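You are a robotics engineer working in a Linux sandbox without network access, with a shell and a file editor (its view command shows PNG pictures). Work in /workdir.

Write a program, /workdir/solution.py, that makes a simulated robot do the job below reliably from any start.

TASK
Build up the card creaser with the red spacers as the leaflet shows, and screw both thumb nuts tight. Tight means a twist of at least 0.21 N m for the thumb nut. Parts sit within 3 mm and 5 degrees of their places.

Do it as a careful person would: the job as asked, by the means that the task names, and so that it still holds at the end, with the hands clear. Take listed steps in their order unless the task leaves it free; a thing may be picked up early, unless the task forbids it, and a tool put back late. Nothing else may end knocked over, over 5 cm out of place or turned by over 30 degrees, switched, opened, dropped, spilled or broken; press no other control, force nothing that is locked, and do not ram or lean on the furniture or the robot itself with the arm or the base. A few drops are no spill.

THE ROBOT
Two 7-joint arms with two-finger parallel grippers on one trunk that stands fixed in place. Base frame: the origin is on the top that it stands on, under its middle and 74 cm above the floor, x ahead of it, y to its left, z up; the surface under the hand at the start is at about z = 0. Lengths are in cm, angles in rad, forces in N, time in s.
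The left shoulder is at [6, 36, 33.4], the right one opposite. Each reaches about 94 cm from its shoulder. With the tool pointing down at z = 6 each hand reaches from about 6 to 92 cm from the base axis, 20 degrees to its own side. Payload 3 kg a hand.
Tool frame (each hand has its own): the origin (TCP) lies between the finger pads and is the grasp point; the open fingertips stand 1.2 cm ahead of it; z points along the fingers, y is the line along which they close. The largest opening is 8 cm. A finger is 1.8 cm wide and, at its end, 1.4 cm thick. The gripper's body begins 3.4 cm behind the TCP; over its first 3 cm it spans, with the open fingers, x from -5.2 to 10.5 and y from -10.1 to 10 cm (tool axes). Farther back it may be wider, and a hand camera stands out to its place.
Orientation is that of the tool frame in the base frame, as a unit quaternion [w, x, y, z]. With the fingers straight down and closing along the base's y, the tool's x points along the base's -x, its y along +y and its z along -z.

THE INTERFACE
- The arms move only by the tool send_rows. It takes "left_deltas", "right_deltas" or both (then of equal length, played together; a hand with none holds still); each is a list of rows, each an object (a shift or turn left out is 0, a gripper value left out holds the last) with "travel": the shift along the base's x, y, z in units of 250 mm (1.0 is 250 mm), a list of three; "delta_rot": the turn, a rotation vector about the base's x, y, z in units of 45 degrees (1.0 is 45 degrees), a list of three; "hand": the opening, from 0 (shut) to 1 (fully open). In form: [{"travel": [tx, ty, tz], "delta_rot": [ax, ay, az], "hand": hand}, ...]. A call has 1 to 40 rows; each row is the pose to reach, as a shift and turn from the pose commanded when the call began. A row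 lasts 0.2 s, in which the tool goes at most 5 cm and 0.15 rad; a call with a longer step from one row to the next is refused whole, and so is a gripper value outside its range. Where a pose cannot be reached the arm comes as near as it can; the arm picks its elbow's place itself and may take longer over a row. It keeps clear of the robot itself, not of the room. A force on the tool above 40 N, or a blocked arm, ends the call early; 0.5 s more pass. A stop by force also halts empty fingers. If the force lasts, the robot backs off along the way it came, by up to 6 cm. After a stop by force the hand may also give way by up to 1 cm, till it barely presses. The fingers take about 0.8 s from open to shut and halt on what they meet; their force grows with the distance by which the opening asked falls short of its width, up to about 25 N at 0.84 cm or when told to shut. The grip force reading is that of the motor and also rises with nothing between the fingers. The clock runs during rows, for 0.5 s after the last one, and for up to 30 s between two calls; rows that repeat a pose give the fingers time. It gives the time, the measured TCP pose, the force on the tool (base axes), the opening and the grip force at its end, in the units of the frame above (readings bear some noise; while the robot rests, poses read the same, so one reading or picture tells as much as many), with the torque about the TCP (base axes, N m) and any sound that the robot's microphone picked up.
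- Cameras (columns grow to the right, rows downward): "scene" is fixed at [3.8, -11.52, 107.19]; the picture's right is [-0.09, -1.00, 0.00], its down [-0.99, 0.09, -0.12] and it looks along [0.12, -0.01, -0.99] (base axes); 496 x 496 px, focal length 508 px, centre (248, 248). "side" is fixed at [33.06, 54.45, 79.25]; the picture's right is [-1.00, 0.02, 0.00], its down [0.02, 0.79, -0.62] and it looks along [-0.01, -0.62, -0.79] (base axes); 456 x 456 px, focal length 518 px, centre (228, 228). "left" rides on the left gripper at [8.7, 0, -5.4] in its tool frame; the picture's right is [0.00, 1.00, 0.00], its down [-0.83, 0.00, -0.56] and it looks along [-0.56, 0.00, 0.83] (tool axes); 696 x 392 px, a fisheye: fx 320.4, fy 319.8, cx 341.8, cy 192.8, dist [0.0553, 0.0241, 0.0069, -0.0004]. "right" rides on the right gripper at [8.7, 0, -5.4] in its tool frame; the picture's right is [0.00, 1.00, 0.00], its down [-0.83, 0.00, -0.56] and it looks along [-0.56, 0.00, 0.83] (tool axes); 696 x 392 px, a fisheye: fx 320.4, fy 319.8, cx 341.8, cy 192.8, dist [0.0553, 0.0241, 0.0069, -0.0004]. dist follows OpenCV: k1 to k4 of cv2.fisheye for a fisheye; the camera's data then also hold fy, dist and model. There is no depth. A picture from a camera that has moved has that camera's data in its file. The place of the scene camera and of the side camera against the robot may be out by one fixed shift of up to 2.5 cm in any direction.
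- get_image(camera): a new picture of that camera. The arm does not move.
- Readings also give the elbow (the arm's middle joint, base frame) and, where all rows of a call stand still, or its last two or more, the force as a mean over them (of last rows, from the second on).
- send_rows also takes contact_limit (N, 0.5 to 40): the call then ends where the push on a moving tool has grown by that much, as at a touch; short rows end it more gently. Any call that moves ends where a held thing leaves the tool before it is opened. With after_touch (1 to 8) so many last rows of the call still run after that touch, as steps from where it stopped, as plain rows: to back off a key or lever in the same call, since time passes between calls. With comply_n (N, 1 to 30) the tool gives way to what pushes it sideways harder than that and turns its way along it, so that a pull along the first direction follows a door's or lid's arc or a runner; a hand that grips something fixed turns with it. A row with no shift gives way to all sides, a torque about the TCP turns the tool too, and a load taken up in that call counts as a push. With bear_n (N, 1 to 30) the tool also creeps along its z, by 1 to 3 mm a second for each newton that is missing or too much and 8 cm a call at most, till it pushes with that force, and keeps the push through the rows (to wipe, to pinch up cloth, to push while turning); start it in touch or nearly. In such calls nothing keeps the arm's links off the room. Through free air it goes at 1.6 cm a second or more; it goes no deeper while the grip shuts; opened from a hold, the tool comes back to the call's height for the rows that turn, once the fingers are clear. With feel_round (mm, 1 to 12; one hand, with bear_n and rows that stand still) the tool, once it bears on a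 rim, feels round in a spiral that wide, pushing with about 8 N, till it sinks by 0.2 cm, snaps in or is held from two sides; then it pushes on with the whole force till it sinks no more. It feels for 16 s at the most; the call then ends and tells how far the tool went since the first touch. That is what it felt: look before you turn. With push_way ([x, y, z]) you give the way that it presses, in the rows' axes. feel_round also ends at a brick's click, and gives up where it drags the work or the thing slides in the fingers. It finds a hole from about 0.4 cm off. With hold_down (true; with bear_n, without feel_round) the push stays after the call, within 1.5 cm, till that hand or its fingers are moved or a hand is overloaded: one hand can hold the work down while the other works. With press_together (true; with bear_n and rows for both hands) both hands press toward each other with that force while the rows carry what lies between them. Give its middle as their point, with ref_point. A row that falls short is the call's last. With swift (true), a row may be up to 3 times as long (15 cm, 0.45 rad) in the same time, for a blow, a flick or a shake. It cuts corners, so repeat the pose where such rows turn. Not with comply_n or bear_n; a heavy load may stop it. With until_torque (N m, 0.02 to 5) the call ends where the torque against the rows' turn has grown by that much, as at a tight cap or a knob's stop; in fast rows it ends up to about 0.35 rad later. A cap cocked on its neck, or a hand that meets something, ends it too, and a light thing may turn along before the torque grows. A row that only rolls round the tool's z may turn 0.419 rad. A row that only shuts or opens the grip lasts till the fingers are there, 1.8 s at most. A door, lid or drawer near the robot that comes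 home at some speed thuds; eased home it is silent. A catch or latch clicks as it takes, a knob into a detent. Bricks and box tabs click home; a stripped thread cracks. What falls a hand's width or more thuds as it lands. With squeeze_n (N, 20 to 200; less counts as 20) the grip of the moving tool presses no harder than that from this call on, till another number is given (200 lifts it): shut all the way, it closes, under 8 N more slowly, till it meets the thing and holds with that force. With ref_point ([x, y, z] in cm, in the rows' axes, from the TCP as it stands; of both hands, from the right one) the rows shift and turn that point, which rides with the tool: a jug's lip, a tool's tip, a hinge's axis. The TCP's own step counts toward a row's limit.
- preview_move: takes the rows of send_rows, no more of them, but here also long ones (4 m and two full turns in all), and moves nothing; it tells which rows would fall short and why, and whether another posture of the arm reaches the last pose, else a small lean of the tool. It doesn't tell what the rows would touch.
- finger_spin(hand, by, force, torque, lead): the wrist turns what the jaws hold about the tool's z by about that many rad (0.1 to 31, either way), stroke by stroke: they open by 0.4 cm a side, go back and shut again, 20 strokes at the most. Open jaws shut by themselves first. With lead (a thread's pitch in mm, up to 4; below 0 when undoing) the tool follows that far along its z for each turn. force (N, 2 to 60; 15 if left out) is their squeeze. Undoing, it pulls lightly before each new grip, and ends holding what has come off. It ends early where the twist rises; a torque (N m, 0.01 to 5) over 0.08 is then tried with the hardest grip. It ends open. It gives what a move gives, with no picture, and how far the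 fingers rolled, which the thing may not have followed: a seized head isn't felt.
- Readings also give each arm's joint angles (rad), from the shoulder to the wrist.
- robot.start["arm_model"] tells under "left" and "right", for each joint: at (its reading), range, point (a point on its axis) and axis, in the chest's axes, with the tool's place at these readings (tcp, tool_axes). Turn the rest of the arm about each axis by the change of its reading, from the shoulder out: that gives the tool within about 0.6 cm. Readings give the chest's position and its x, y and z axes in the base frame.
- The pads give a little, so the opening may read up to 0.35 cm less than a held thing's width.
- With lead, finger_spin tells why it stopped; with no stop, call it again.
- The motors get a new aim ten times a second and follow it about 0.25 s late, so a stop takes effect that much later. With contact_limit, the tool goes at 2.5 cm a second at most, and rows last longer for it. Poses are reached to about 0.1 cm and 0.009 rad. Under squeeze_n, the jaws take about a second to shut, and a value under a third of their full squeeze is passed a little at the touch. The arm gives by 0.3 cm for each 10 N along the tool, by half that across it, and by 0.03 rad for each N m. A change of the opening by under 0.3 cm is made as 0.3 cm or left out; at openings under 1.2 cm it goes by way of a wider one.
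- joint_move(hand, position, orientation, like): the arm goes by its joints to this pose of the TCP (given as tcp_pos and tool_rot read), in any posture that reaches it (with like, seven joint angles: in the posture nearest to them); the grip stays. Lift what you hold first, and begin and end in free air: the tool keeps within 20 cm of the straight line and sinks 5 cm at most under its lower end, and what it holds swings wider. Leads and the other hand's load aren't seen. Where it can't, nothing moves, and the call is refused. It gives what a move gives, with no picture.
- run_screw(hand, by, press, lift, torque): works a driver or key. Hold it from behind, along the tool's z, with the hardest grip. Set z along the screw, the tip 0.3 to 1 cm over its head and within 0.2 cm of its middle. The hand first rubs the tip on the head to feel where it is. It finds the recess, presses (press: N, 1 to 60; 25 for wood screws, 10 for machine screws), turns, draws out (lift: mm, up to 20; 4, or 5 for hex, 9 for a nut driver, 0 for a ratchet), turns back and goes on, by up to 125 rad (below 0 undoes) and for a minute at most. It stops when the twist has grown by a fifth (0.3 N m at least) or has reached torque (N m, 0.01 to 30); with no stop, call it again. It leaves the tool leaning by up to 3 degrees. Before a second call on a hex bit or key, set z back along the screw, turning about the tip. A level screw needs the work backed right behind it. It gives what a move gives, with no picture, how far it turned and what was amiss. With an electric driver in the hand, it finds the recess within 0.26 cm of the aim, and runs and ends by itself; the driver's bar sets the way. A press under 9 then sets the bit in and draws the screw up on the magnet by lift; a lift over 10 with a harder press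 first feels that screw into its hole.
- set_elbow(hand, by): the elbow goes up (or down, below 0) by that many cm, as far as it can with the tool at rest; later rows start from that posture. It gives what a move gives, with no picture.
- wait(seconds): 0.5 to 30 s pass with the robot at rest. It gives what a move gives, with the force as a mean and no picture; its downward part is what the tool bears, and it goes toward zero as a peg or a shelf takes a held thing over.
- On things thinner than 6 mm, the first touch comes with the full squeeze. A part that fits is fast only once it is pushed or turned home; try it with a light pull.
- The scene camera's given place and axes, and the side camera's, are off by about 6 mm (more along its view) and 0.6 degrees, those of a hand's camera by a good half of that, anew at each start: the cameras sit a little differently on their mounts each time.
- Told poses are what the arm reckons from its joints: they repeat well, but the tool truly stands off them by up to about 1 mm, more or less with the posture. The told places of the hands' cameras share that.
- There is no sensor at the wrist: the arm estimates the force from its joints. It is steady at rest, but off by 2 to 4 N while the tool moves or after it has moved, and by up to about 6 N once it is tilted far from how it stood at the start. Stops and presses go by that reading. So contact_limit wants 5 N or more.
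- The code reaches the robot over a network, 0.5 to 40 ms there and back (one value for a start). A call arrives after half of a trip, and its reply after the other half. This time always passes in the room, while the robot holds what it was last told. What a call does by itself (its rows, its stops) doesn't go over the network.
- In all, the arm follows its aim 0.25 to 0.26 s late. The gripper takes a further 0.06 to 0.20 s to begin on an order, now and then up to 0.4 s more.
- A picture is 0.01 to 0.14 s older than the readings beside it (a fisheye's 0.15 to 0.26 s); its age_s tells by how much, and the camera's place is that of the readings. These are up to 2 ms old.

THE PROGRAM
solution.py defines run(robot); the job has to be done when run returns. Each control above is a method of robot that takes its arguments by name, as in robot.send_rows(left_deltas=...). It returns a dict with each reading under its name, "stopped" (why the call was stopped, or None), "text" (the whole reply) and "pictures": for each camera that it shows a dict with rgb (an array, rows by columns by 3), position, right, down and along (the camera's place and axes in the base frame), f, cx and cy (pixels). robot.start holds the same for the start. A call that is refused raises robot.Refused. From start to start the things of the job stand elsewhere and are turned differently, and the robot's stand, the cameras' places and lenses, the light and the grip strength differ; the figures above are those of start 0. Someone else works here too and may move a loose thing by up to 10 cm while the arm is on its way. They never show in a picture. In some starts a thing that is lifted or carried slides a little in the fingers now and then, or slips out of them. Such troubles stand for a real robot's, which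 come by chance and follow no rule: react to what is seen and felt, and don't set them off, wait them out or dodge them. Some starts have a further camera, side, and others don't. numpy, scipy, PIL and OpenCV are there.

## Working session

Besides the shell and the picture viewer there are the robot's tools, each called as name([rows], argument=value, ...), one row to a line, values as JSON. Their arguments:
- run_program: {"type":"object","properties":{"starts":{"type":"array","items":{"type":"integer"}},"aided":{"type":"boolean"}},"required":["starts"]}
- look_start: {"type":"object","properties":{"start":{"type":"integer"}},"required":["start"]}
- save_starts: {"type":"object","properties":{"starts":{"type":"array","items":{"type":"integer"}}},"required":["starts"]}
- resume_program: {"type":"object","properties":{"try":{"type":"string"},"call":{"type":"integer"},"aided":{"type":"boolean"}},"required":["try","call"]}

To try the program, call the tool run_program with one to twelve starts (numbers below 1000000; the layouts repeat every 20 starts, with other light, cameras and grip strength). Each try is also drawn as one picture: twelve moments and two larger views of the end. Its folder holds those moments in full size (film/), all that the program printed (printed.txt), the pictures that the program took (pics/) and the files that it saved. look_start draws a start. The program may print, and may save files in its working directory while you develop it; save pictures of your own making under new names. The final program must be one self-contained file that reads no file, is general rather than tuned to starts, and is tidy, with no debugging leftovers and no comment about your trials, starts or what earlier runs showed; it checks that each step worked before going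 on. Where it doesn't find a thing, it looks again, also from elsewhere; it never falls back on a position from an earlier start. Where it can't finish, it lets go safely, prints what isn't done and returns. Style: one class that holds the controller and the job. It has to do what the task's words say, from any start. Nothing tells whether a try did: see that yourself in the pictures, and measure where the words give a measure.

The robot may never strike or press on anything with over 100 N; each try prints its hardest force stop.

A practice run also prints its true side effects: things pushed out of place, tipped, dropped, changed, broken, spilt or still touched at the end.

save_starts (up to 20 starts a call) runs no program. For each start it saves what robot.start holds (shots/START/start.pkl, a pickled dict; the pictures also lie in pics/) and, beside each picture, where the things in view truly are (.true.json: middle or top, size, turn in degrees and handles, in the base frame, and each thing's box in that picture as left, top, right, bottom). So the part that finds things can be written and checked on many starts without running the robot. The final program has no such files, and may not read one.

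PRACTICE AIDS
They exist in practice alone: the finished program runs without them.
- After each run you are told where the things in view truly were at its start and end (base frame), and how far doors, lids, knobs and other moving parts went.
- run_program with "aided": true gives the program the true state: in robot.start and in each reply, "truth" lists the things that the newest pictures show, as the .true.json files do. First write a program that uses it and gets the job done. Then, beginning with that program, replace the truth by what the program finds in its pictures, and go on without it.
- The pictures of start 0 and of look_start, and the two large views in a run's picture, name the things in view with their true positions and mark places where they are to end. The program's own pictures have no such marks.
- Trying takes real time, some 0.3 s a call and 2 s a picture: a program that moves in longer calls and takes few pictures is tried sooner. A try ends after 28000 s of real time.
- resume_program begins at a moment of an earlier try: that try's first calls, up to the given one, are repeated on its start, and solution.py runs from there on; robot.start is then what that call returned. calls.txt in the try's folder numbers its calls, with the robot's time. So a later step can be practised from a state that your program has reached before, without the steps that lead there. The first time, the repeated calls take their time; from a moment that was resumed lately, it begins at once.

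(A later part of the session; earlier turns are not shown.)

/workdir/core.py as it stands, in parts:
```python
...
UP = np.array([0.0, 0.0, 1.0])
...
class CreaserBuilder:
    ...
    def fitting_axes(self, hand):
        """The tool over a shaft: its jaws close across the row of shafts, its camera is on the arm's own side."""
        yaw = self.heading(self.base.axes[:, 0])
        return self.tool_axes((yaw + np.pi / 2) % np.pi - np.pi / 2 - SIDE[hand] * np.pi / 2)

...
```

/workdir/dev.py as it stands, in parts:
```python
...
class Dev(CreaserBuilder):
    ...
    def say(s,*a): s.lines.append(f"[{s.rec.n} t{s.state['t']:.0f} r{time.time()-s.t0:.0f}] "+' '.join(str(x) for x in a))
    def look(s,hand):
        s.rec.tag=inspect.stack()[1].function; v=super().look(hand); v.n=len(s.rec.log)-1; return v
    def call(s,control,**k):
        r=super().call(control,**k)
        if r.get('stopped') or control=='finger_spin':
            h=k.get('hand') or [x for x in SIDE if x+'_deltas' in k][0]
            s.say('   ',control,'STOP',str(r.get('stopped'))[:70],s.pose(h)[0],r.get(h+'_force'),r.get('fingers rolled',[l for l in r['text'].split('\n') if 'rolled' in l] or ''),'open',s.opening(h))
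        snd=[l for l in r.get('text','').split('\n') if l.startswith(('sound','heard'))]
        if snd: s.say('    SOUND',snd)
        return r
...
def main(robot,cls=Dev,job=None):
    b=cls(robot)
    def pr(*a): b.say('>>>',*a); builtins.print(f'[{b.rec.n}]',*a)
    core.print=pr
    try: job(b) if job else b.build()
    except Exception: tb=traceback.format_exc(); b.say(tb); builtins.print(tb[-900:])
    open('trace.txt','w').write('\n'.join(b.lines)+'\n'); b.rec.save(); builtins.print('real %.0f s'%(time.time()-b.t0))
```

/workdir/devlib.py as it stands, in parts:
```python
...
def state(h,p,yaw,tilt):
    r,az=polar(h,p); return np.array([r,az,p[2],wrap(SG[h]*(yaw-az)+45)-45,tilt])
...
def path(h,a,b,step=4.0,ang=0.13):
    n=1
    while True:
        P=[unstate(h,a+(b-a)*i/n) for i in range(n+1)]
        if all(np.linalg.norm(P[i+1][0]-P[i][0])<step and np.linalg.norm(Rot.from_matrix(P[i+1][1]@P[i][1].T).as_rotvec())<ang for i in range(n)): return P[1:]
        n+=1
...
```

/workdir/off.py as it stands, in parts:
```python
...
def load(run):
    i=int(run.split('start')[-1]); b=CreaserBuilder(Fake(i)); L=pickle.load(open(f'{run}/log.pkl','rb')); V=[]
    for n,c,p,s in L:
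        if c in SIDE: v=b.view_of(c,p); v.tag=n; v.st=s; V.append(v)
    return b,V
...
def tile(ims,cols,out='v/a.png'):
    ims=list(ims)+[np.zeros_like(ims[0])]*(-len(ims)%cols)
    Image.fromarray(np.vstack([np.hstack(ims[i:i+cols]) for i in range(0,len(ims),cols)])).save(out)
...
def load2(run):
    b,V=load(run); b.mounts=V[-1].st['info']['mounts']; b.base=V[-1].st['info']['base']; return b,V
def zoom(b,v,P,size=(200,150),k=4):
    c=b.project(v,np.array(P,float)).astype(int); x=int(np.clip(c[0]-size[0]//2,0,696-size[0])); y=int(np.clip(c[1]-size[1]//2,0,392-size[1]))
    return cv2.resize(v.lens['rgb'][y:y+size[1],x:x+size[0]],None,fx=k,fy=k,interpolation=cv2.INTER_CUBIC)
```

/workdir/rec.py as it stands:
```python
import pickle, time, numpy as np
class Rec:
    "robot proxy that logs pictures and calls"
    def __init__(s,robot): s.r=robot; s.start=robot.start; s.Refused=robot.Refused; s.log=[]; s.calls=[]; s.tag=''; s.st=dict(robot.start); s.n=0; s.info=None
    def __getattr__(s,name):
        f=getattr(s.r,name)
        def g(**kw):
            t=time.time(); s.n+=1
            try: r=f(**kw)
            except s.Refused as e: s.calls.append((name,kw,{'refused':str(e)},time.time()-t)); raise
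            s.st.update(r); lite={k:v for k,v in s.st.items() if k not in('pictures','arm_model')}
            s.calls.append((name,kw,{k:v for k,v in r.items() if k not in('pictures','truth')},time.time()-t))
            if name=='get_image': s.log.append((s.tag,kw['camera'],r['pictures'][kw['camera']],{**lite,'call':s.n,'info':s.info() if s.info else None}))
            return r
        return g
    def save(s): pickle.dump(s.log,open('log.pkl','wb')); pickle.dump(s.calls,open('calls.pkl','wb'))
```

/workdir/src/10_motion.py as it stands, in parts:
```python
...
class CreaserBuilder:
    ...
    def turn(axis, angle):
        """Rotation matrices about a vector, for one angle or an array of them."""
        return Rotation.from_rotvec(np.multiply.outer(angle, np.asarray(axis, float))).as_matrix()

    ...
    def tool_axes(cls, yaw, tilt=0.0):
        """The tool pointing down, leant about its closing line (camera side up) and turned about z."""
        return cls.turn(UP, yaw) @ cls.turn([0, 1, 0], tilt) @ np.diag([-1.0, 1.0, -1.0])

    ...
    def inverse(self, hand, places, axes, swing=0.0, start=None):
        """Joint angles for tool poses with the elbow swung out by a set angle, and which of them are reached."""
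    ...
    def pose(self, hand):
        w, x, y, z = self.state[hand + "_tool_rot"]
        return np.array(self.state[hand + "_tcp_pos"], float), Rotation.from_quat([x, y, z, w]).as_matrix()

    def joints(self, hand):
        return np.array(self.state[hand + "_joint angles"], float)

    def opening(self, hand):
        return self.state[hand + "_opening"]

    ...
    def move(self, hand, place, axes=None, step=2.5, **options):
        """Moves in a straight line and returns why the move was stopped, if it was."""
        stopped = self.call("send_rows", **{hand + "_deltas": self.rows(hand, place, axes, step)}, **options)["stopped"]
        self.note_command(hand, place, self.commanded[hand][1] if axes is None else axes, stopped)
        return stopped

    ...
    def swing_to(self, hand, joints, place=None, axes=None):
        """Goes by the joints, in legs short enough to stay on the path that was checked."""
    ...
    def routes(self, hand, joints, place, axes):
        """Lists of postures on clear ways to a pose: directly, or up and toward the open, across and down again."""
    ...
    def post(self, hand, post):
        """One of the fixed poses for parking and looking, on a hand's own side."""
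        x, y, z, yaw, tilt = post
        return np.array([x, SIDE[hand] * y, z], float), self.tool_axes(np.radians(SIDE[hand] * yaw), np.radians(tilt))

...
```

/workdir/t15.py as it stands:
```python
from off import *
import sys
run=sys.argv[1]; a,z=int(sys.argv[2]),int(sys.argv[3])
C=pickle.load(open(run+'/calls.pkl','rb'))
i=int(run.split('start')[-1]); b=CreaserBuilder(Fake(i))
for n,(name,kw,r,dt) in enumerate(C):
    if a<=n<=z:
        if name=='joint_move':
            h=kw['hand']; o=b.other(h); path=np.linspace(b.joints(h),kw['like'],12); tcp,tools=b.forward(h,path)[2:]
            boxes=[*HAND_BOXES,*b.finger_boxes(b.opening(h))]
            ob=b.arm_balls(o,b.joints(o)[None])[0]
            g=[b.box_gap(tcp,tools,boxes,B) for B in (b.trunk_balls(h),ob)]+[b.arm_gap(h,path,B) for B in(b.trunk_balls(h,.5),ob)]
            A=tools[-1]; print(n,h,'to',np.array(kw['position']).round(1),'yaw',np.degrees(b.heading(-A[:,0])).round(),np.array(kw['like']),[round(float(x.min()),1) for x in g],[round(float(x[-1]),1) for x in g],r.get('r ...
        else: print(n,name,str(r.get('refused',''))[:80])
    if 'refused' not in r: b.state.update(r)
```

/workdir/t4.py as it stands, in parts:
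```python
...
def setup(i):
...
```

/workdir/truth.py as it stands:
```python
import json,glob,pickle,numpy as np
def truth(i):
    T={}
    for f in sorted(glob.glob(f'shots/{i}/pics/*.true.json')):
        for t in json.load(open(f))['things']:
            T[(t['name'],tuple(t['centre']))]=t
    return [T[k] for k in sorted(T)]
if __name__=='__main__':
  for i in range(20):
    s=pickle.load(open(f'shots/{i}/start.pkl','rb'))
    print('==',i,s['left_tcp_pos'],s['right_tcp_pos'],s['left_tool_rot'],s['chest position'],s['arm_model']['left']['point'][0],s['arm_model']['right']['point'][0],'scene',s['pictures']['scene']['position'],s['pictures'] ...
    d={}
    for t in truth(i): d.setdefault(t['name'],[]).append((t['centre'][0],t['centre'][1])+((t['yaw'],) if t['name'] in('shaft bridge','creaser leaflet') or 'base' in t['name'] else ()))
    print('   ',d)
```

View /workdir/v/a.png

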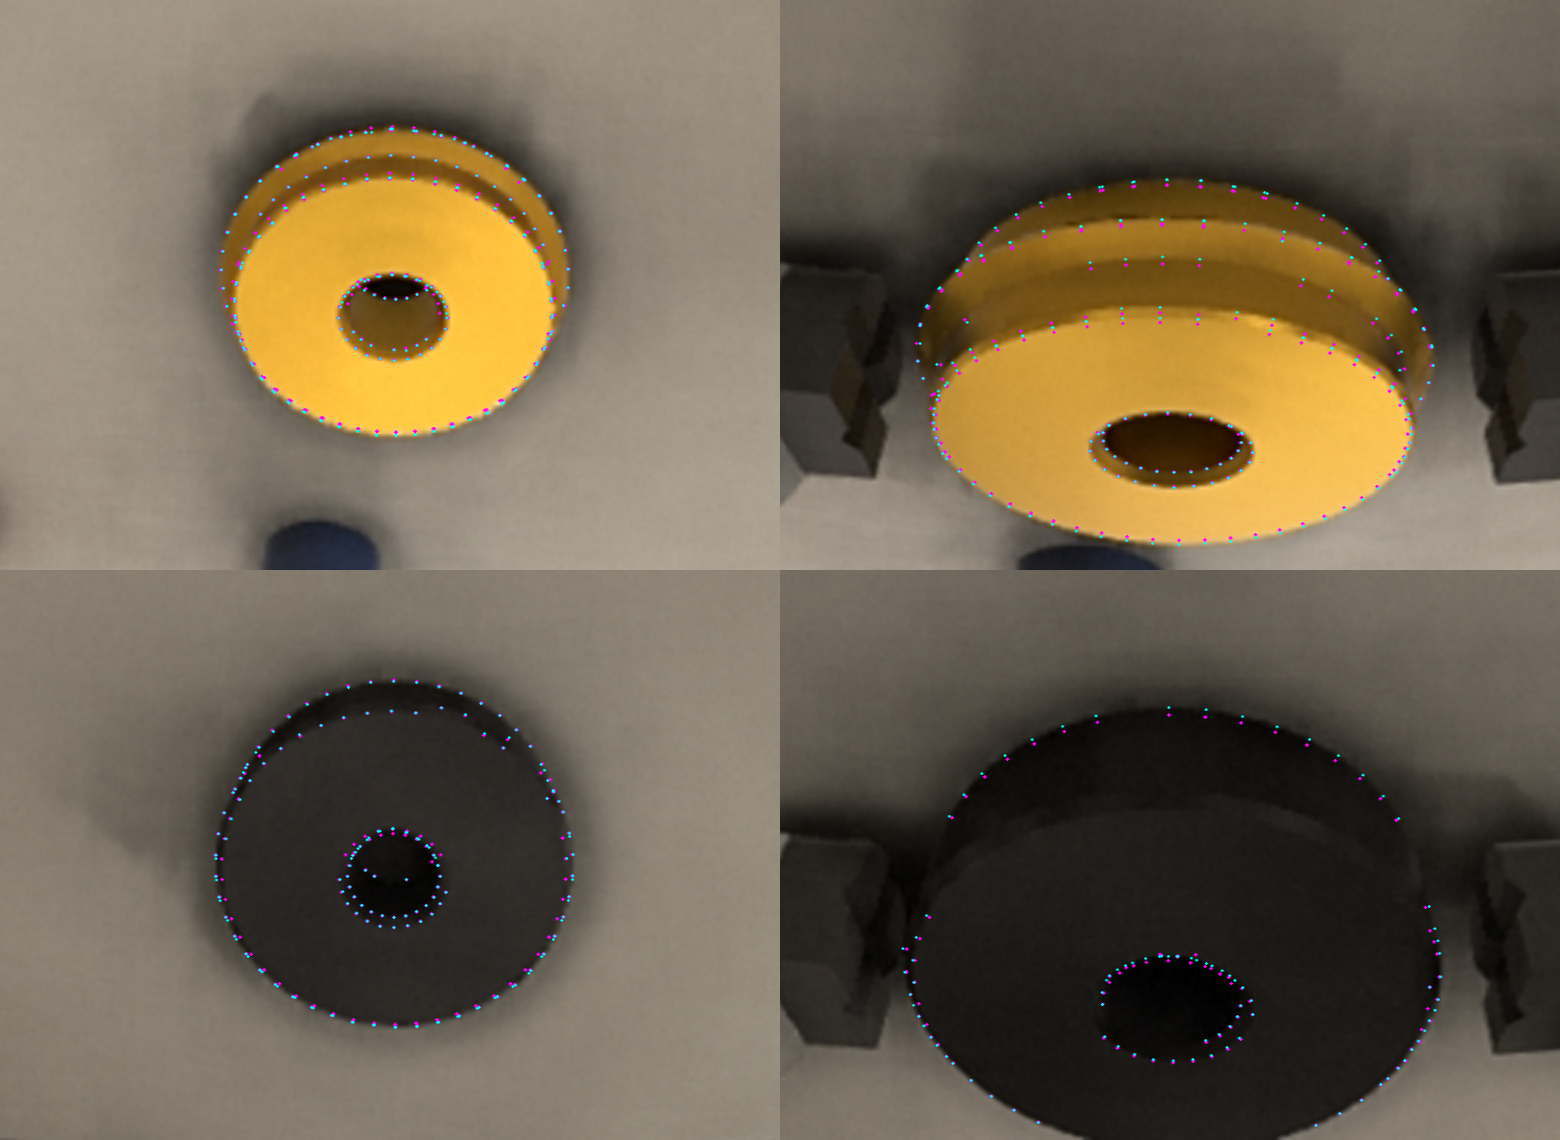

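```bash
cd /workdir; export OMP_NUM_THREADS=1; cat > t20.py <<'E'
from t4 import *
for i,h in((8,'right'),(1,'left'),(0,'right')):
    b=setup(i); b.seats=[]; b.parts=[]
    for o in SIDE:
        P,A=b.post(o,PARK if o!=h else LOOKOUTS[2]); j=b.inverse(o,P[None],A[None])[0][0]; x,y,z,w=Rotation.from_matrix(A).as_quat(); b.state.update({o+'_tcp_pos':P,o+'_tool_rot':[w,x,y,z],o+'_joint angles':j})
    for q in(0,-1,1,2):
        A=b.turn(UP,q*np.pi/2)@b.fitting_axes(h); sh=np.array(sorted(product((0,6,12,-4),(0,6,-6,12,-12)),key=np.linalg.norm))
        P=b.base.centre*[1,1,0]+19.1*UP+sh@A[:,:2].T; J,ok=b.inverse(h,P,np.array([A]*len(P)))
        print(i,h,q,[(sh[k].tolist(),next(b.routes(h,J[k],P[k],A),None) is not None) for k in np.flatnonzero(ok)[:4]],J[0])
E
python t20.py; python t15.py runs/020_start8 0 44 | cut -c1-150 | grep -v "wait\|get_image"
```

```text
8 right 0 [([-4, 0], True), ([0, -6], True), ([-4, -6], True), ([0, -12], True)] [ 0.92 -0.59  0.    2.98  0.    0.69 -0.65]
8 right -1 [([-4, 0], True), ([0, 6], True), ([-4, 6], True), ([6, 6], True)] [ 0.92 -0.59  0.    2.98  0.    0.69  0.92]
8 right 1 [([0, -6], True), ([6, 0], True), ([-4, -6], True), ([6, -6], True)] [ 0.92 -0.59  0.    2.98  0.    0.69 -2.22]
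8 right 2 [([6, -6], True), ([12, -6], True), ([12, -12], True)] [ 0.92 -0.59  0.    2.98  0.01  0.69 -3.59]
1 left 0 [([0, 0], True), ([-4, 0], True), ([0, 6], True), ([0, -6], True)] [ 1.03 -0.39  0.    2.9   0.    0.64 -0.54]
1 left -1 [([0, 0], True), ([-4, 0], True), ([0, 6], True), ([6, 0], True)] [ 1.03 -0.39  0.    2.9   0.    0.64 -2.11]
1 left 1 [([0, 0], True), ([-4, 0], True), ([0, -6], True), ([6, 0], True)] [ 1.03 -0.39  0.    2.9   0.    0.64  1.03]
1 left 2 [([0, 6], True), ([6, 6], True), ([12, 0], True), ([6, 12], True)] [ 1.03 -0.39  0.    2.9  -0.    0.64 -3.59]
0 right 0 [([0, 0], True), ([-4, 0], True), ([0, 6], True), ([0, -6], True)] [ 1.08 -0.28  0.    2.79  0.    0.63 -0.49]
0 right -1 [([0, 0], True), ([-4, 0], True), ([0, 6], True), ([0, -6], True)] [ 1.08 -0.28  0.    2.79  0.    0.63  1.08]
0 right 1 [([0, 0], True), ([-4, 0], True), ([0, 6], True), ([0, -6], True)] [ 1.08 -0.28  0.    2.79  0.    0.63 -2.06]
0 right 2 [([0, -6], True), ([6, 0], True), ([-4, -6], True), ([6, -6], True)] [ 1.08 -0.28  0.    2.79 -0.    0.63 -3.59]
0 right to [ 37. -46.  46.] yaw -0.0 [-0.31 -0.74  0.    2.41  0.    1.47 -0.31] [19.5, 18.8, 17.6, 18.5] [19.5, 25.0, 17.6, 22.5] 
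1 left to [53.3 26.5 45.5] yaw 0.0 [ 0.1  -0.25  0.1   2.03 -0.03  1.37  0.21] [32.8, 23.7, 19.6, 22.6] [32.8, 50.9, 19.7, 44.9] 
2 left to [37. 46. 46.] yaw -0.0 [-0.31 -0.74  0.    2.41  0.    1.47 -0.31] [19.5, 50.9, 17.6, 39.9] [19.5, 66.1, 17.6, 39.9] 
3 right to [ 36. -24.  34.] yaw 0.0 [ 0.32 -0.49  0.    2.5   0.11  1.47  0.29] [16.8, 45.1, 17.7, 40.1] [16.8, 45.1, 19.7, 40.7] 
6 right to [26. -6. 34.] yaw -180.0 [ 1.05 -0.65  0.    2.69 -0.18  1.03 -2.01] [16.4, 23.6, 17.2, 30.0] [18.8, 23.6, 17.2, 30.0] 
9 right to [20.  8. 34.] yaw 90.0 [ 1.3  -0.06  0.    2.07 -0.09  1.46 -0.24] [14.4, 12.1, 12.8, 8.8] [14.4, 12.1, 12.8, 8.8] 
12 right to [ 41.3 -17.9  41.5] yaw 45.0 [ 0.45 -0.4   0.05  2.24 -0.04  1.47 -0.28] [14.3, 12.0, 12.7, 8.7] [24.9, 40.9, 19.7, 35.7] 
13 right to [ 37. -46.  46.] yaw -0.0 [-0.31 -0.74  0.    2.41  0.    1.47 -0.31] [19.5, 40.9, 17.6, 35.7] [19.5, 66.0, 17.6, 39.9] 
14 left to [36. 24. 34.] yaw -0.0 [ 0.32 -0.49  0.    2.5   0.11  1.47  0.29] [16.8, 45.1, 17.8, 40.0] [16.8, 45.1, 19.7, 40.7] 
17 left to [26.  6. 34.] yaw 180.0 [ 1.05 -0.65  0.    2.69 -0.18  1.03 -2.01] [16.4, 23.6, 17.2, 25.5] [18.8, 23.6, 17.2, 25.5] 
20 left to [20. -8. 34.] yaw -90.0 [ 1.3  -0.06  0.    2.07 -0.09  1.46 -0.24] [14.4, 12.1, 15.0, 10.2] [14.4, 12.1, 15.0, 10.2] 
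23 left to [ 23.4 -10.2  25.6] yaw -90.0 [ 1.21 -0.06  0.    2.35  0.    0.85 -0.36] [13.8, 11.0, 14.6, 10.2] [14.5, 11.7, 14.6, 14.1] 
26 left to [ 23.4 -10.2  17.4] yaw -90.0 [ 1.21  0.09  0.    2.41  0.    0.64 -0.36] [13.5, 11.6, 11.8, 13.2] [13.5, 12.5, 11.8, 13.3] 
29 left to [ 23.4 -15.9  25.6] yaw -90.0 [ 1.25  0.09  0.    2.17  0.    0.89 -0.32] [9.1, 6.4, 11.9, 10.2] [9.1, 6.4, 14.2, 10.2] 
32 left to [ 23.4 -15.9  17.4] yaw -90.0 [ 1.25  0.22  0.    2.22  0.    0.69 -0.32] [9.0, 6.3, 13.2, 8.4] [9.1, 7.5, 13.2, 8.4] 
35 left to [ 23.4 -13.   19.1] yaw -180.0 [ 1.23  0.12  0.    2.31  0.    0.7  -1.91] [9.1, 7.5, 10.6, 6.5] [9.7, 9.0, 11.0, 6.6] 
38 left to [ 23.4 -13.   19.1] yaw 0.0 [1.23 0.12 0.   2.31 0.   0.7  1.23] [8.2, 6.6, 11.0, 6.6] [9.7, 9.0, 13.2, 11.1] 
41 left to [46.2 16.1 34.7] yaw -0.0 [ 0.48 -0.31 -0.02  2.36  0.    1.09  0.46] [9.6, 8.9, 13.0, 11.0] [27.1, 41.5, 19.7, 38.2] 
42 left to [37. 46. 46.] yaw -0.0 [-0.31 -0.74  0.    2.41  0.    1.47 -0.31] [19.5, 41.5, 17.6, 38.2] [19.5, 66.1, 17.6, 39.8] 
43 send_rows 
44 left to [50.5 18.4 30.5] yaw -75.0 [ 0.38 -0.17 -0.    2.34  0.    0.97 -0.93] [19.4, 48.2, 17.7, 39.5] [30.8, 48.2, 19.7, 39.5] 
```

```bash
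cd /workdir; for s in 1 5 9; do echo == $s; awk '/PICK bridge/{p=1} p' runs/020_start$s/trace.txt | grep -v "seek pick\|fit pick\|SURVEY" | cut -c1-170 | sed 's/the force on the tool changed by as mu[ch]*/force/; s/the twist at the wrist rose to the torque asked for/TWIST/' | head -42; done
```

```text
== 1
[496 t674 r533] PICK bridge [38.59 12.15  0.5 ] right [113.   0.] gap 0.7
[508 t688 r542]   held [-0.08  0.01  0.96] open 2.95
[513 t693 r547]     fit inspect_hold [107] [23.47  7.07 16.04] d [-0.19  0.33  0.17] rot [-0.  0. -0.] [0.89]
[515 t698 r550]   ON bridge (0, 1) [23.51  7.02 13.25] err [-0.01  0.37  0.77]
[522 t706 r555]     fit height_on_shaft [108, 109] [23.51  7.05 12.37] d [ 0.14 -0.1   1.52] rot [0. 0. 0.] [0.72 0.57]
[522 t706 r555] PICK nut [21.27 -8.06  0.9 ] right [90.  0.] gap 3.7
[536 t722 r566]   held [-0.02  0.01  0.76] open 2.74
[541 t727 r570]     fit inspect_hold [113] [23.47  9.87 16.55] d [ 0.42  0.17 -0.39] rot [-0.   0.1  0. ] [0.79]
[543 t730 r572]     send_rows STOP stopped in row 10 (right hand): force [23.49  9.9  15.17] [-0.8, 0.3, -0.2]  open 2.74
[547 t735 r576]     fit inspect_hold [114] [23.47  9.83 15.99] d [ 0.85  0.17 -0.4 ] rot [0.  0.4 0. ] [0.75]
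[549 t738 r579]     send_rows STOP stopped in row 13 (right hand): force [23.51  9.89 15.18] [0.7, 0.2, -1.4]  open 2.74
[553 t743 r583]     fit inspect_hold [115] [23.48  9.82 15.99] d [ 0.53  0.06 -0.19] rot [-0.   0.5  0. ] [0.76]
[555 t746 r585]     send_rows STOP stopped in row 10 (right hand): force [23.52  9.74 15.23] [-1.1, -2.7, -1.2]  open 2.74
[559 t751 r589]     fit inspect_hold [116] [23.51  9.55 16.33] d [ 1.7  -0.06 -3.55] rot [-0.   1.8 -0. ] [0.59]
[561 t754 r592]     send_rows STOP stopped in row 10 (right hand): force [23.47 10.23 15.2 ] [-1.2, -1.5, 0.1]  open 2.74
[565 t758 r596]     fit inspect_hold [117] [23.46 10.58 15.64] d [-5.73  0.03  3.73] rot [ 0.   0.3 -0. ] [0.79]
[567 t762 r599]     send_rows STOP stopped in row 10 (right hand): force [23.48  9.46 15.21] [3.1, 1.8, 1.1]  open 2.74
[571 t766 r603]     fit inspect_hold [118] [23.22  9.89 15.88] d [-0.09  0.02  0.66] rot [-0.   0.3 -0. ] [0.85]
[573 t770 r606]     send_rows STOP stopped in row 9 (right hand): force [23.5   9.43 15.27] [-4.6, -1.0, 0.8]  open 2.74
[577 t774 r609]     fit inspect_hold [119] [23.75  9.98 15.81] d [-0.24  0.27  0.9 ] rot [ 0.   0.4 -0. ] [0.85]
[579 t777 r611]     send_rows STOP stopped in row 9 (right hand): force [23.5   9.29 15.28] [-1.6, 2.5, -1.5]  open 2.74
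[583 t782 r615]     fit inspect_hold [120] [23.5   9.62 15.8 ] d [-1.43  0.08  1.37] rot [ 0.   0.3 -0. ] [0.84]
[583 t782 r615] >>> Setback: the nut has turned in the fingers.
[586 t784 r618]     fit inspect_hold [121] [23.5   9.62 15.8 ] d [-0.05  0.01  0.13] rot [ 0.  -0.1 -0. ] [0.82]
[593 t796 r626]   SETDOWN [35.5   9.02  0.9 ]
[593 t796 r626] PICK nut [35.5   9.02  0.9 ] right [165.   0.] gap 1.6
[605 t807 r635]   held [-0.06  0.03  0.76] open 2.68
[610 t813 r641]     fit inspect_hold [125] [23.49  9.88 16.5 ] d [-0.12 -0.22  0.34] rot [-0.   0.6  0. ] [0.79]
[612 t816 r643]     send_rows STOP stopped in row 9 (right hand): force [23.49  9.82 15.19] [-1.5, -1.1, -0.3]  open 2.66
[616 t821 r648]     fit inspect_hold [126] [23.5   9.93 15.93] d [-0.33 -0.3   0.68] rot [-0.   0.3  0. ] [0.78]
[618 t825 r651]     send_rows STOP stopped in row 12 (right hand): force [23.5   9.82 15.22] [-0.1, -1.4, 2.0]  open 2.66
[622 t829 r656]     fit inspect_hold [127] [23.49  9.95 15.86] d [-0.27 -0.2   0.96] rot [-0.   0.2 -0. ] [0.76]
[624 t832 r659]     send_rows STOP stopped in row 9 (right hand): force [23.46  9.74 15.22] [0.5, -1.2, 0.0]  open 2.66
[625 t833 r660]     send_rows STOP stopped in row 3 (right hand): force [23.46  9.74 15.22] [0.5, -1.6, 0.0]  open 2.66
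[625 t833 r660]   ON nut (0,) [23.46  9.74 15.22] err [-0.54 -0.89  7.93]
[626 t897 r701]     finger_spin STOP None [23.5   9.9  14.93] [-2.8, -2.3, -1.7] 17.802 open 4.18
[627 t967 r750]     finger_spin STOP TWIST [23.49  9.93 14.52] [-0.6, -0.8, -1.0] 14.87 open 4.18
[628 t979 r761]     finger_spin STOP TWIST [23.5   9.95 14.51] [-1.1, 0.4, -1.7] 0.0 open 4.18
[629 t998 r774]     finger_spin STOP None [23.47  9.81 14.61] [-1.1, -1.2, -0.4] 3.002 open 4.16
[636 t1007 r780]     fit height_on_shaft [128, 129] [23.53  9.89 13.77] d [0.4  0.01 1.02] rot [0. 0. 0.] [0.7  0.64]
[636 t1007 r780] PICK nut [46.88 26.36  0.9 ] right [75.  0.] gap 2.3
[649 t1021 r790]   held [-0.07  0.01  0.78] open 2.74
== 5
[599 t794 r622] PICK bridge [ 33.21 -16.54   0.5 ] left [285.   0.] gap 1.9
[612 t809 r632]   held [-0.03 -0.01  0.88] open 2.92
[617 t814 r637]     fit inspect_hold [121] [23.47 -3.1  16.15] d [-0.9   0.17  0.04] rot [-0.  -0.2 -0. ] [0.9]
[619 t820 r640]   ON bridge (0, 1) [23.5  -2.95 13.29] err [0.34 0.11 0.81]
[626 t827 r646]     fit height_on_shaft [122, 123] [23.46 -2.98 12.47] d [0.07 0.15 1.49] rot [0. 0. 0.] [0.63 0.73]
[626 t827 r646] PICK nut [41.8  -2.02  0.9 ] left [345.   0.] gap 2.0
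[638 t842 r657]   held [0.03 0.   0.66] open 2.66
[642 t847 r661]     fit inspect_hold [127] [23.43 -0.15 16.51] d [-0.15 -0.29  0.26] rot [-0.   0.5  0. ] [0.79]
[644 t850 r664]     send_rows STOP stopped in row 9 (left hand): force [23.51 -0.14 15.2 ] [0.7, 0.9, 0.3]  open 2.66
[645 t851 r666]     send_rows STOP stopped in row 4 (left hand): force [23.51 -0.14 15.2 ] [0.5, 0.7, -0.3]  open 2.66
[645 t851 r666]   ON nut (0,) [23.51 -0.14 15.2 ] err [0.63 0.38 8.16]
[646 t913 r710]     finger_spin STOP None [23.49 -0.14 14.8 ] [1.5, -0.2, -0.3] 17.994 open 4.19
[647 t991 r766]     finger_spin STOP TWIST [23.52 -0.13 14.49] [1.3, 0.8, -1.9] 14.486 open 4.17
[648 t1002 r777]     finger_spin STOP TWIST [23.52 -0.14 14.47] [3.3, 0.9, -2.1] 0.035 open 4.19
[649 t1021 r791]     finger_spin STOP None [23.39 -0.16 14.4 ] [0.1, -0.3, 0.4] 3.002 open 4.14
[656 t1026 r795]     fit height_on_shaft [128, 129] [23.57 -0.07 13.96] d [1.19 0.72 2.35] rot [0. 0. 0.] [0.81 0.87]
[656 t1026 r796] PICK nut [ 14.96 -19.67   0.9 ] left [210. -10.] gap 1.8
[670 t1041 r807]   held [ 0.15 -0.02  0.64] open 2.66
[672 t1042 r809]     fit inspect_hold [133] [ 15.99 -18.96   7.77] d [ 0.01 -0.26  0.3 ] rot [-0.   0.3 -0. ] [0.85]
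[677 t1051 r816]   SETDOWN [ 15.44 -17.03   0.9 ]
[677 t1051 r816] PICK nut [ 15.44 -17.03   0.9 ] left [270.   0.] gap 1.4
[691 t1068 r829]   held [-0.05 -0.02  0.71] open 2.66
[695 t1071 r833]     fit inspect_hold [137] [23.47 -5.78 16.52] d [ 0.59 -0.19 -0.15] rot [0.  0.4 0. ] [0.79]
[697 t1075 r836]     send_rows STOP stopped in row 10 (left hand): force [23.51 -5.82 15.21] [0.2, 0.4, 2.2]  open 2.66
[698 t1076 r837]     send_rows STOP stopped in row 4 (left hand): force [23.51 -5.82 15.21] [-0.1, 0.9, 1.4]  open 2.66
[698 t1076 r837]   ON nut (1,) [23.51 -5.82 15.21] err [ 0.33 -0.16  7.78]
[699 t1138 r877]     finger_spin STOP None [23.48 -5.82 14.81] [1.2, 1.7, -0.3] 17.994 open 4.19
[700 t1206 r925]     finger_spin STOP TWIST [23.47 -5.84 14.56] [0.8, 0.3, -1.2] 14.678 open 4.19
[701 t1218 r934]     finger_spin STOP TWIST [23.47 -5.87 14.56] [0.7, 0.5, -0.3] 0.0 open 4.19
[702 t1229 r942]     finger_spin STOP None [23.57 -5.62 14.65] [-1.3, -0.1, -0.4] 3.002 open 4.23
[712 t1239 r949]     fit height_on_shaft [138, 139] [23.51 -5.82 13.86] d [0.48 0.29 1.36] rot [0. 0. 0.] [0.81 0.82]
[714 t1244 r951] >>> The creaser is built and both nuts are tight.
== 9
[440 t602 r496] PICK bridge [40.44 21.17  0.5 ] left [225.   0.] gap 0.7
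[452 t616 r506]   held [-0.03  0.02  0.9 ] open 2.94
[457 t622 r512]     fit inspect_hold [100] [23.57 -2.97 16.08] d [-0.43  0.37  0.49] rot [ 0.  -0.1 -0. ] [0.82]
[459 t628 r516]   ON bridge (0, 1) [23.51 -2.95 13.26] err [ 0.14 -0.43  0.51]
[466 t635 r522]     fit height_on_shaft [101, 102] [23.55 -3.02 12.34] d [ 0.32 -0.87  0.4 ] rot [0. 0. 0.] [0.75 0.67]
[466 t635 r522] PICK nut [ 40.86 -18.14   0.9 ] left [345.   0.] gap 2.6
[478 t651 r532]   held [-0.05  0.03  0.71] open 2.72
[482 t655 r536]     fit inspect_hold [106] [23.54  0.12 16.67] d [ 1.69  0.34 -1.04] rot [ 0.   0.8 -0. ] [0.77]
[484 t658 r539]     send_rows STOP stopped in row 9 (left hand): force [23.5  -0.14 15.12] [1.4, 2.4, 1.8]  open 2.72
[485 t660 r540]     send_rows STOP stopped in row 5 (left hand): force [23.5  -0.14 15.13] [1.3, 2.3, 1.5]  open 2.72
[485 t660 r540]   ON nut (0,) [23.5  -0.14 15.13] err [0.38 0.45 7.97]
[486 t723 r577]     finger_spin STOP None [23.49 -0.13 14.87] [-0.6, 0.5, 1.2] 17.994 open 4.25
[487 t791 r619]     finger_spin STOP TWIST [23.46 -0.16 14.51] [-0.9, 0.8, 2.7] 14.94 open 4.29
[488 t825 r644]     finger_spin STOP TWIST [23.5  -0.12 14.5 ] [1.7, 0.6, 1.6] 2.007 open 4.17
[489 t843 r657]     finger_spin STOP None [23.59 -0.08 14.47] [0.0, 0.3, 1.7] 3.002 open 4.14
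[496 t849 r662]     fit height_on_shaft [107, 108] [23.55 -0.12 13.76] d [ 0.21 -0.51  0.36] rot [0. 0. 0.] [0.69 0.76]
[496 t849 r662] PICK nut [ 21.52 -28.35   0.9 ] left [240.   0.] gap 0.5
[509 t861 r669] >>> Setback: the left arm has no clear way to [ 22. -28.   9.].
[509 t861 r669] PICK nut [ 21.52 -28.35   0.9 ] left [225.   0.] gap 0.5
[522 t873 r677] >>> Setback: the left arm has no clear way to [ 22. -28.   9.].
[522 t873 r677] PICK nut [ 21.52 -28.35   0.9 ] left [210.   0.] gap 0.5
[534 t884 r683] >>> Setback: the left arm has no clear way to [ 22. -28.   9.].
[534 t884 r683] PICK nut [ 21.52 -28.35   0.9 ] left [195.   0.] gap 0.5
[546 t894 r690] >>> Setback: the left arm has no clear way to [ 22. -28.   9.].
[546 t894 r690] PICK nut [ 21.52 -28.35   0.9 ] left [180.   0.] gap 0.1
[555 t900 r694] >>> Setback: the left arm has no clear way to [ 22. -28.   9.].
[555 t900 r695] PICK nut [ 21.52 -28.35   0.9 ] left [165. -10.] gap 1.4
[566 t910 r700] >>> Setback: the left arm has no clear way to [ 23. -29.   8.].
[566 t910 r701] PICK nut [ 21.52 -28.35   0.9 ] left [225. -20.] gap 1.2
[578 t923 r711]   held [0.26 0.02 0.66] open 2.71
[580 t924 r712]     fit inspect_hold [112] [ 23.34 -26.76   7.49] d [-0.15  0.39 -0.09] rot [-0.   0.2 -0. ] [0.81]
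[585 t932 r718]   SETDOWN [ 23.52 -26.94   0.9 ]
[585 t932 r718] PICK nut [ 23.52 -26.94   0.9 ] left [240.   0.] gap 2.7
[595 t940 r722] >>> Setback: the left arm has no clear way to [ 24. -27.   9.].
[595 t940 r723] PICK nut [ 23.52 -26.94   0.9 ] left [225.   0.] gap 1.8
[604 t946 r726] >>> Setback: the left arm has no clear way to [ 24. -27.   9.].
[606 t949 r728] >>> Not done: nut
```

```bash
cd /workdir; export OMP_NUM_THREADS=1; cat > t21.py <<'E'
from off import *
b,V=load2('runs/020_start1'); ims=[]
print({h:(m[:3]*10).round(1).tolist()+np.degrees(m[3:]).round(2).tolist() for h,m in b.mounts.items()},b.base.centre,V[-1].st['info']['aims'])
for i in (112,113,114,115,116,117,118,120,125,126,127):
    v=V[i]; b.state.update(v.st); pl,ax=b.pose('right'); t=min((t for t in v.st['truth'] if 'nut' in t['name']),key=lambda t:np.linalg.norm(t['centre']-pl))
    print(i,pl,t['centre'],t.get('tilt'),'true in hand',(t['centre']-pl)@ax,'tool tilt',np.degrees(ax[:2,2]))
    if len(ims)<8: ims.append(zoom(b,v,pl+ax@[0,0,.7],(130,130),3))
tile(ims,4)
E
python t21.py
```

```text
{'left': [-2.2, -3.5, -5.0, -0.08, -0.15, 0.21], 'right': [-2.4, 2.1, -3.7, 0.16, -0.12, 0.13]} [23.5   7.02  0.7 ] {('right', 0): array([-0.  ,  0.02, -0.03]), ('right', 1): array([ 0.01,  0.07, -0.14])}
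112 [21.31 -8.06  1.61] [21.3, -8.1, 0.9] 0 true in hand [0.04 0.01 0.71] tool tilt [-0.16  0.  ]
113 [23.5   9.9  17.27] [23.5, 9.9, 16.6] 0 true in hand [ 0.   -0.    0.67] tool tilt [-0.24  0.08]
114 [23.5   9.9  16.71] [23.5, 9.8, 16.0] 0 true in hand [ 0.1  -0.    0.71] tool tilt [-0.24  0.08]
115 [23.5   9.86 16.73] [23.5, 9.8, 16.0] 0 true in hand [ 0.06 -0.    0.73] tool tilt [-0.24  0.08]
116 [23.51  9.7  16.74] [23.5, 10.1, 16.0] 1 true in hand [-0.4   0.01  0.74] tool tilt [-0.24  0.08]
117 [23.46 10.14 16.41] [23.5, 10.5, 15.7] 0 true in hand [-0.34 -0.04  0.72] tool tilt [-0.08  1.7 ]
118 [23.23  9.43 16.71] [23.2, 9.8, 15.9] 0 true in hand [-0.34  0.03  0.82] tool tilt [-0.24  2.19]
120 [23.51  9.02 16.7 ] [23.5, 9.6, 15.9] 0 true in hand [-0.55  0.01  0.82] tool tilt [-0.24  2.19]
125 [23.49  9.81 17.29] [23.5, 9.8, 16.6] 0 true in hand [ 0.01 -0.01  0.69] tool tilt [ 0.32 -0.16]
126 [23.49  9.84 16.76] [23.5, 9.9, 16.0] 0 true in hand [-0.06 -0.01  0.76] tool tilt [ 0.32 -0.16]
127 [23.49  9.86 16.72] [23.5, 9.9, 16.0] 0 true in hand [-0.04 -0.01  0.72] tool tilt [ 0.32 -0.16]
```

View /workdir/v/a.png

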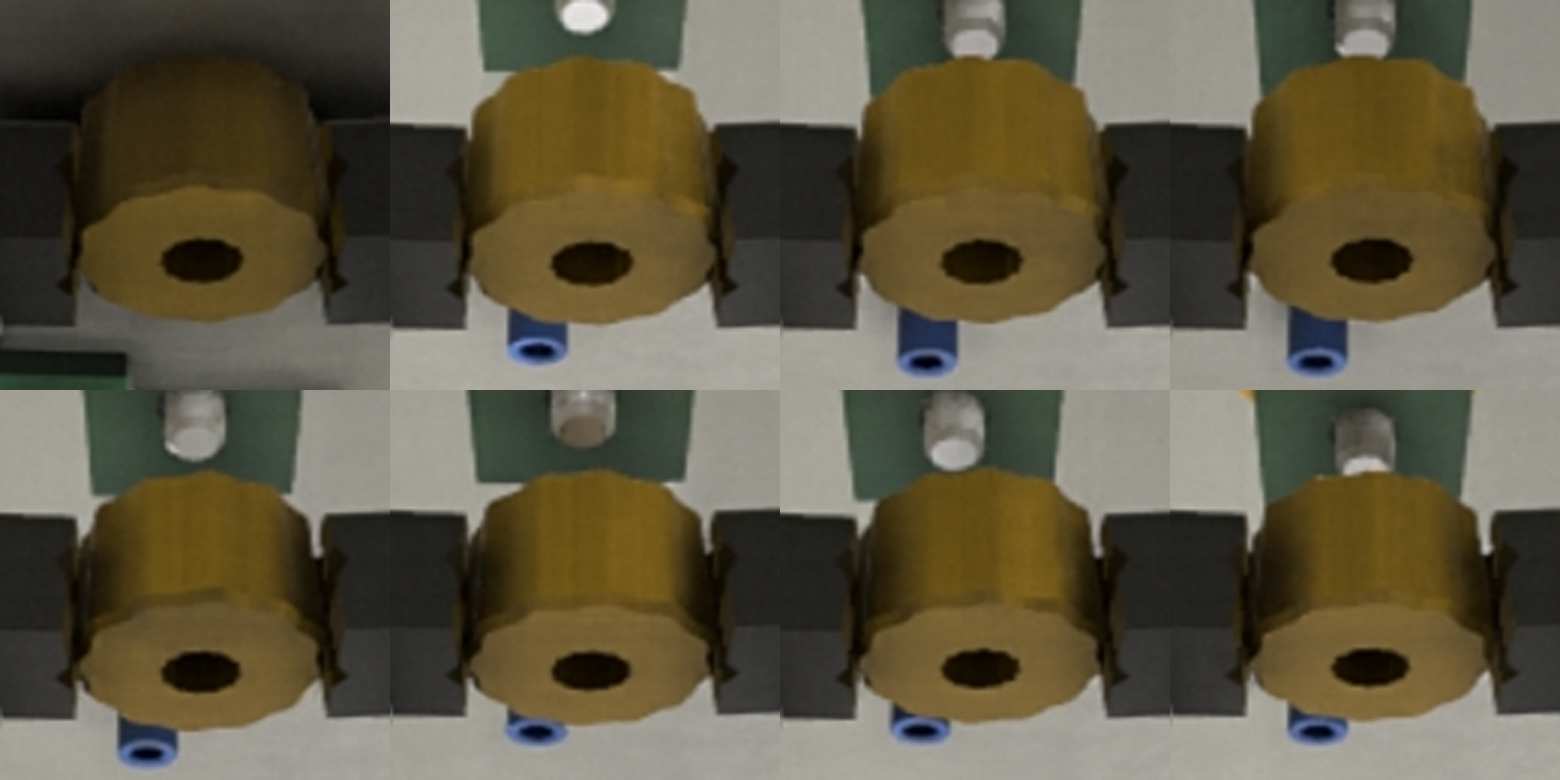

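```bash
cd /workdir; sed -n '538,548p' runs/020_start1/calls.txt | cut -c1-100; cat > exp3.py <<'E'
from dev import *
def job(b):
    h='right'; A=b.tool_axes(np.pi/2); C=np.array([23.5,9.85,16.3])
    def test():
        st=b.move(h,b.pose(h)[0]+.6*UP,step=.06,contact_limit=7); return st is not None
    def free():
        for k in range(4):
            b.move(h,b.pose(h)[0],b.turn(UP,.5)@b.pose(h)[1])
            if not test(): return k+1
        return None
    pts=sorted(product((-1.2,-.6,0,.6,1.2),repeat=2),key=lambda p:np.hypot(*p))
    for dx,dy in pts[:21]:
        P=C+[dx/10,dy/10,0]; b.swing_to(h,b.joints(h),P,A)
        b.move(h,P-1.8*UP,step=.13,contact_limit=9); at=b.pose(h)[0]; f=b.state[h+'_force']; c=test(); c2=None; n=None
        if not c:
            b.swing_to(h,b.joints(h),P,A); b.move(h,P-1.8*UP,step=.13,contact_limit=9)
            b.call('send_rows',right_deltas=[{'delta_rot':[0,0,-.1*k/(np.pi/4)]} for k in range(1,9)],bear_n=5); b.commanded[h]=b.pose(h); at2=b.pose(h)[0]; c2=(test(),(at2-C+UP)*10)
        if c or c2[0]: n=free()
        b.move(h,b.pose(h)[0]+.7*UP,step=.2,contact_limit=10); b.swing_to(h,b.joints(h),P+.5*UP,A); b.look(h)
        t=min((t for t in b.state['truth'] if 'nut' in t['name']),key=lambda t:np.linalg.norm(t['centre']-P))
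        b.say('TRY',(dx,dy),(at-C+UP)*10,'caught',c,c2,'freed',n,'in hand',(t['centre']-b.pose(h)[0])*10,b.opening(h))
        if (c or c2[0]) and n is None: break
E
cat >> dev.py <<'E'
def resumed(robot,layout):
    import pickle
    s=pickle.load(open(f'/workdir/shots/{layout%20}/start.pkl','rb'))
    for k in('arm_model','chest position'): robot.start.setdefault(k,s[k])
    return robot
E
cat > solution.py <<'E'
import sys; sys.path.insert(0,'/workdir')
import dev, exp3
def run(robot): dev.main(dev.resumed(robot,1),job=exp3.job)
E
```

```text
538 724.8 s joint_move
539 725.7 s joint_move
540 726.7 s wait
541 726.7 s get_image
542 727.5 s joint_move
543 730.1 s send_rows
544 732.6 s send_rows
545 733.6 s send_rows
546 734.6 s wait
547 734.6 s get_image
548 735.4 s joint_move
```

resume_program(try="runs/020_start1", call=610, aided=true)

```text
start 1: the program ran to its end; ended at 1169 s after 241 calls; force stops 1, the hardest at 40 N; side effects: crease nut is still touched; picture: runs/022_start1/film.png
truly, at the start (base frame, cm): steel collar middle [31.4, 37.9, 0.6], turned 99.0 degrees; creasing wheel middle [6.8, 12.4, 0.8], turned -142.0 degrees; long spacer middle [26.6, 27.3, 2.4], turned -90.0 degrees; creasing wheel middle [44.9, 43.7, 0.8], turned -177.0 degrees; steel collar middle [30.4, 21.7, 0.6], turned 65.0 degrees; steel collar middle [11.8, -18.0, 0.6], turned 159.0 degrees; rubber roller middle [32.6, -29.4, 0.8], turned -173.0 degrees; long spacer middle [24.4, -14.2, 2.4], turned 86.0 degrees; rubber roller middle [37.4, -0.4, 0.8], turned -109.0 degrees; steel collar middle [37.6, 25.9, 0.6], turned -167.0 degrees; shaft bridge middle [38.6, 12.1, 0.5], turned 113.0 degrees; thumb nut middle [47.0, 26.4, 0.9], turned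 103.0 degrees; thumb nut middle [21.3, -8.1, 0.9], turned -55.0 degrees; creaser leaflet middle [58.4, -3.3, 13.3], turned -87.0 degrees; short spacer middle [25.0, 39.0, 1.6], turned -90.0 degrees
truly, at the end (base frame, cm): steel collar middle [23.5, 4.2, 11.2], turned 144.0 degrees; creasing wheel middle [23.5, 9.9, 9.8], turned -141.0 degrees; long spacer middle [23.5, 4.2, 6.6], turned -60.0 degrees; creasing wheel middle [23.5, 9.9, 3.4], turned -116.0 degrees; steel collar middle [23.5, 9.9, 2.0], turned 166.0 degrees; steel collar middle [23.5, 9.9, 11.2], turned 173.0 degrees; rubber roller middle [23.5, 4.1, 9.8], turned -74.0 degrees; long spacer middle [23.5, 9.8, 6.6], turned 103.0 degrees; rubber roller middle [23.5, 4.2, 3.4], turned -104.0 degrees; steel collar middle [23.5, 4.1, 2.0], turned 167.0 degrees; shaft bridge middle [23.5, 7.0, 12.4], turned 90.0 degrees; thumb nut middle [47.0, 26.4, 0.9], turned 103.0 degrees; thumb nut middle [23.7, 9.8, 15.1], turned 16.0 degrees; short spacer middle [25.0, 39.0, 1.6], turned -90.0 degrees; creaser leaflet middle [58.4, -3.3, 13.3], turned -87.0 degrees; short spacer middle [25.0, -25.0, 1.6], turned -90.0 degrees
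real 370 s
```

```bash
cd /workdir; grep -v STOP runs/022_start1/trace.txt | cut -c1-200 | sed 's/array//'; grep STOP runs/022_start1/trace.txt | grep -v "changed by" | cut -c1-200
```

```text
[9 t826 r14] TRY (0, 0) [-0.1 -0.4 -1.2] caught True None freed 1 in hand [-0.2 -0.2 -7.9] 2.66
[18 t839 r29] TRY (-0.6, 0) [-0.1 -0.3 -0.6] caught True None freed 1 in hand [-0.5  0.1 -8.1] 2.68
[33 t863 r61] TRY (0, -0.6) [ 0.1 -0.1 -0.2] caught False (True, ([-0.7,  0. , -0.3])) freed 2 in hand [-0.4  0.8 -8. ] 2.66
[48 t888 r91] TRY (0, 0.6) [ 0.2 -0.1  0.1] caught False (True, ([-0.2, -0.1, -0.1])) freed 2 in hand [-0.3 -0.2 -8.6] 2.66
[57 t901 r109] TRY (0.6, 0) [ 0.1 -0.1  0.3] caught True None freed 1 in hand [-0.1  0.2 -8.9] 2.68
[72 t924 r141] TRY (-0.6, -0.6) [ 0.2 -0.4  0.5] caught False (True, ([-0.6, -0.4,  0.7])) freed 2 in hand [-0.1  0.4 -9.1] 2.66
[87 t948 r172] TRY (-0.6, 0.6) [ 0.  -0.1  2.2] caught False (True, ([-0.2,  0.3,  2.1])) freed 2 in hand [ -0.4   0.  -10.8] 2.66
[96 t961 r192] TRY (0.6, -0.6) [0.  0.1 2.5] caught True None freed 1 in hand [ -0.6   0.1 -11. ] 2.66
[111 t984 r216] TRY (0.6, 0.6) [0.1 0.1 3. ] caught False (True, ([0.1, 0.5, 2.8])) freed 2 in hand [ -0.5  -0.3 -12. ] 2.66
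[122 t1000 r233] TRY (-1.2, 0) [0.  0.4 3.8] caught True None freed 2 in hand [  0.5  -0.9 -12.2] 2.68
[131 t1012 r247] TRY (0, -1.2) [ 0.1 -0.5  4.3] caught True None freed 1 in hand [  0.1   1.  -12.9] 2.66
[140 t1024 r258] TRY (0, 1.2) [0.5 1.9 4.8] caught True None freed 1 in hand [ -0.7  -1.9 -12.8] 2.66
[151 t1040 r271] TRY (1.2, 0) [-0.1  0.5  5.9] caught True None freed 2 in hand [ -0.4   0.5 -14.3] 2.66
[164 t1059 r285] TRY (-1.2, -0.6) [-1.3  0.   8.2] caught False (True, ([-0.9,  0.5,  8. ])) freed 1 in hand [ -0.3   1.  -16.8] 2.65
[175 t1076 r298] TRY (-1.2, 0.6) [-0.8  1.3 10.8] caught False (False, ([-0.9,  2. , 10.6])) freed None in hand [ -0.4  -1.1 -16.8] 2.65
[186 t1092 r311] TRY (-0.6, -1.2) [-0.7 -0.7 11.2] caught False (False, ([-0.5, -0.3, 10.8])) freed None in hand [  0.2  -1.5 -16.9] 2.63
[197 t1107 r322] TRY (-0.6, 1.2) [-0.2  1.9  9.7] caught False (False, ([0.1, 2.1, 9.5])) freed None in hand [  0.7  -1.1 -16.9] 2.63
[208 t1122 r334] TRY (0.6, -1.2) [ 1.  -0.3 10.9] caught False (False, ([ 0.9, -0.3, 10.4])) freed None in hand [  0.7  -1.3 -17.1] 2.63
[219 t1138 r346] TRY (0.6, 1.2) [0.6 2.2 9.8] caught False (False, ([0.8, 1.4, 9.8])) freed None in hand [  0.6  -1.6 -16.8] 2.63
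[230 t1153 r358] TRY (1.2, -0.6) [ 1.1 -0.1 10.7] caught False (False, ([1.3, 0.7, 9.8])) freed None in hand [  0.1  -1.7 -17.2] 2.63
[241 t1169 r370] TRY (1.2, 0.6) [ 0.7  1.2 10.3] caught False (False, ([1.4, 0.9, 9.6])) freed None in hand [  0.6  -1.6 -17.2] 2.63
[74 t927 r145]     send_rows STOP stopped in row 8 (right hand): the force on the tool passed its limit  [23.5   9.84 15.52] [0.4, -1.4, -2.0]  open 2.66
```

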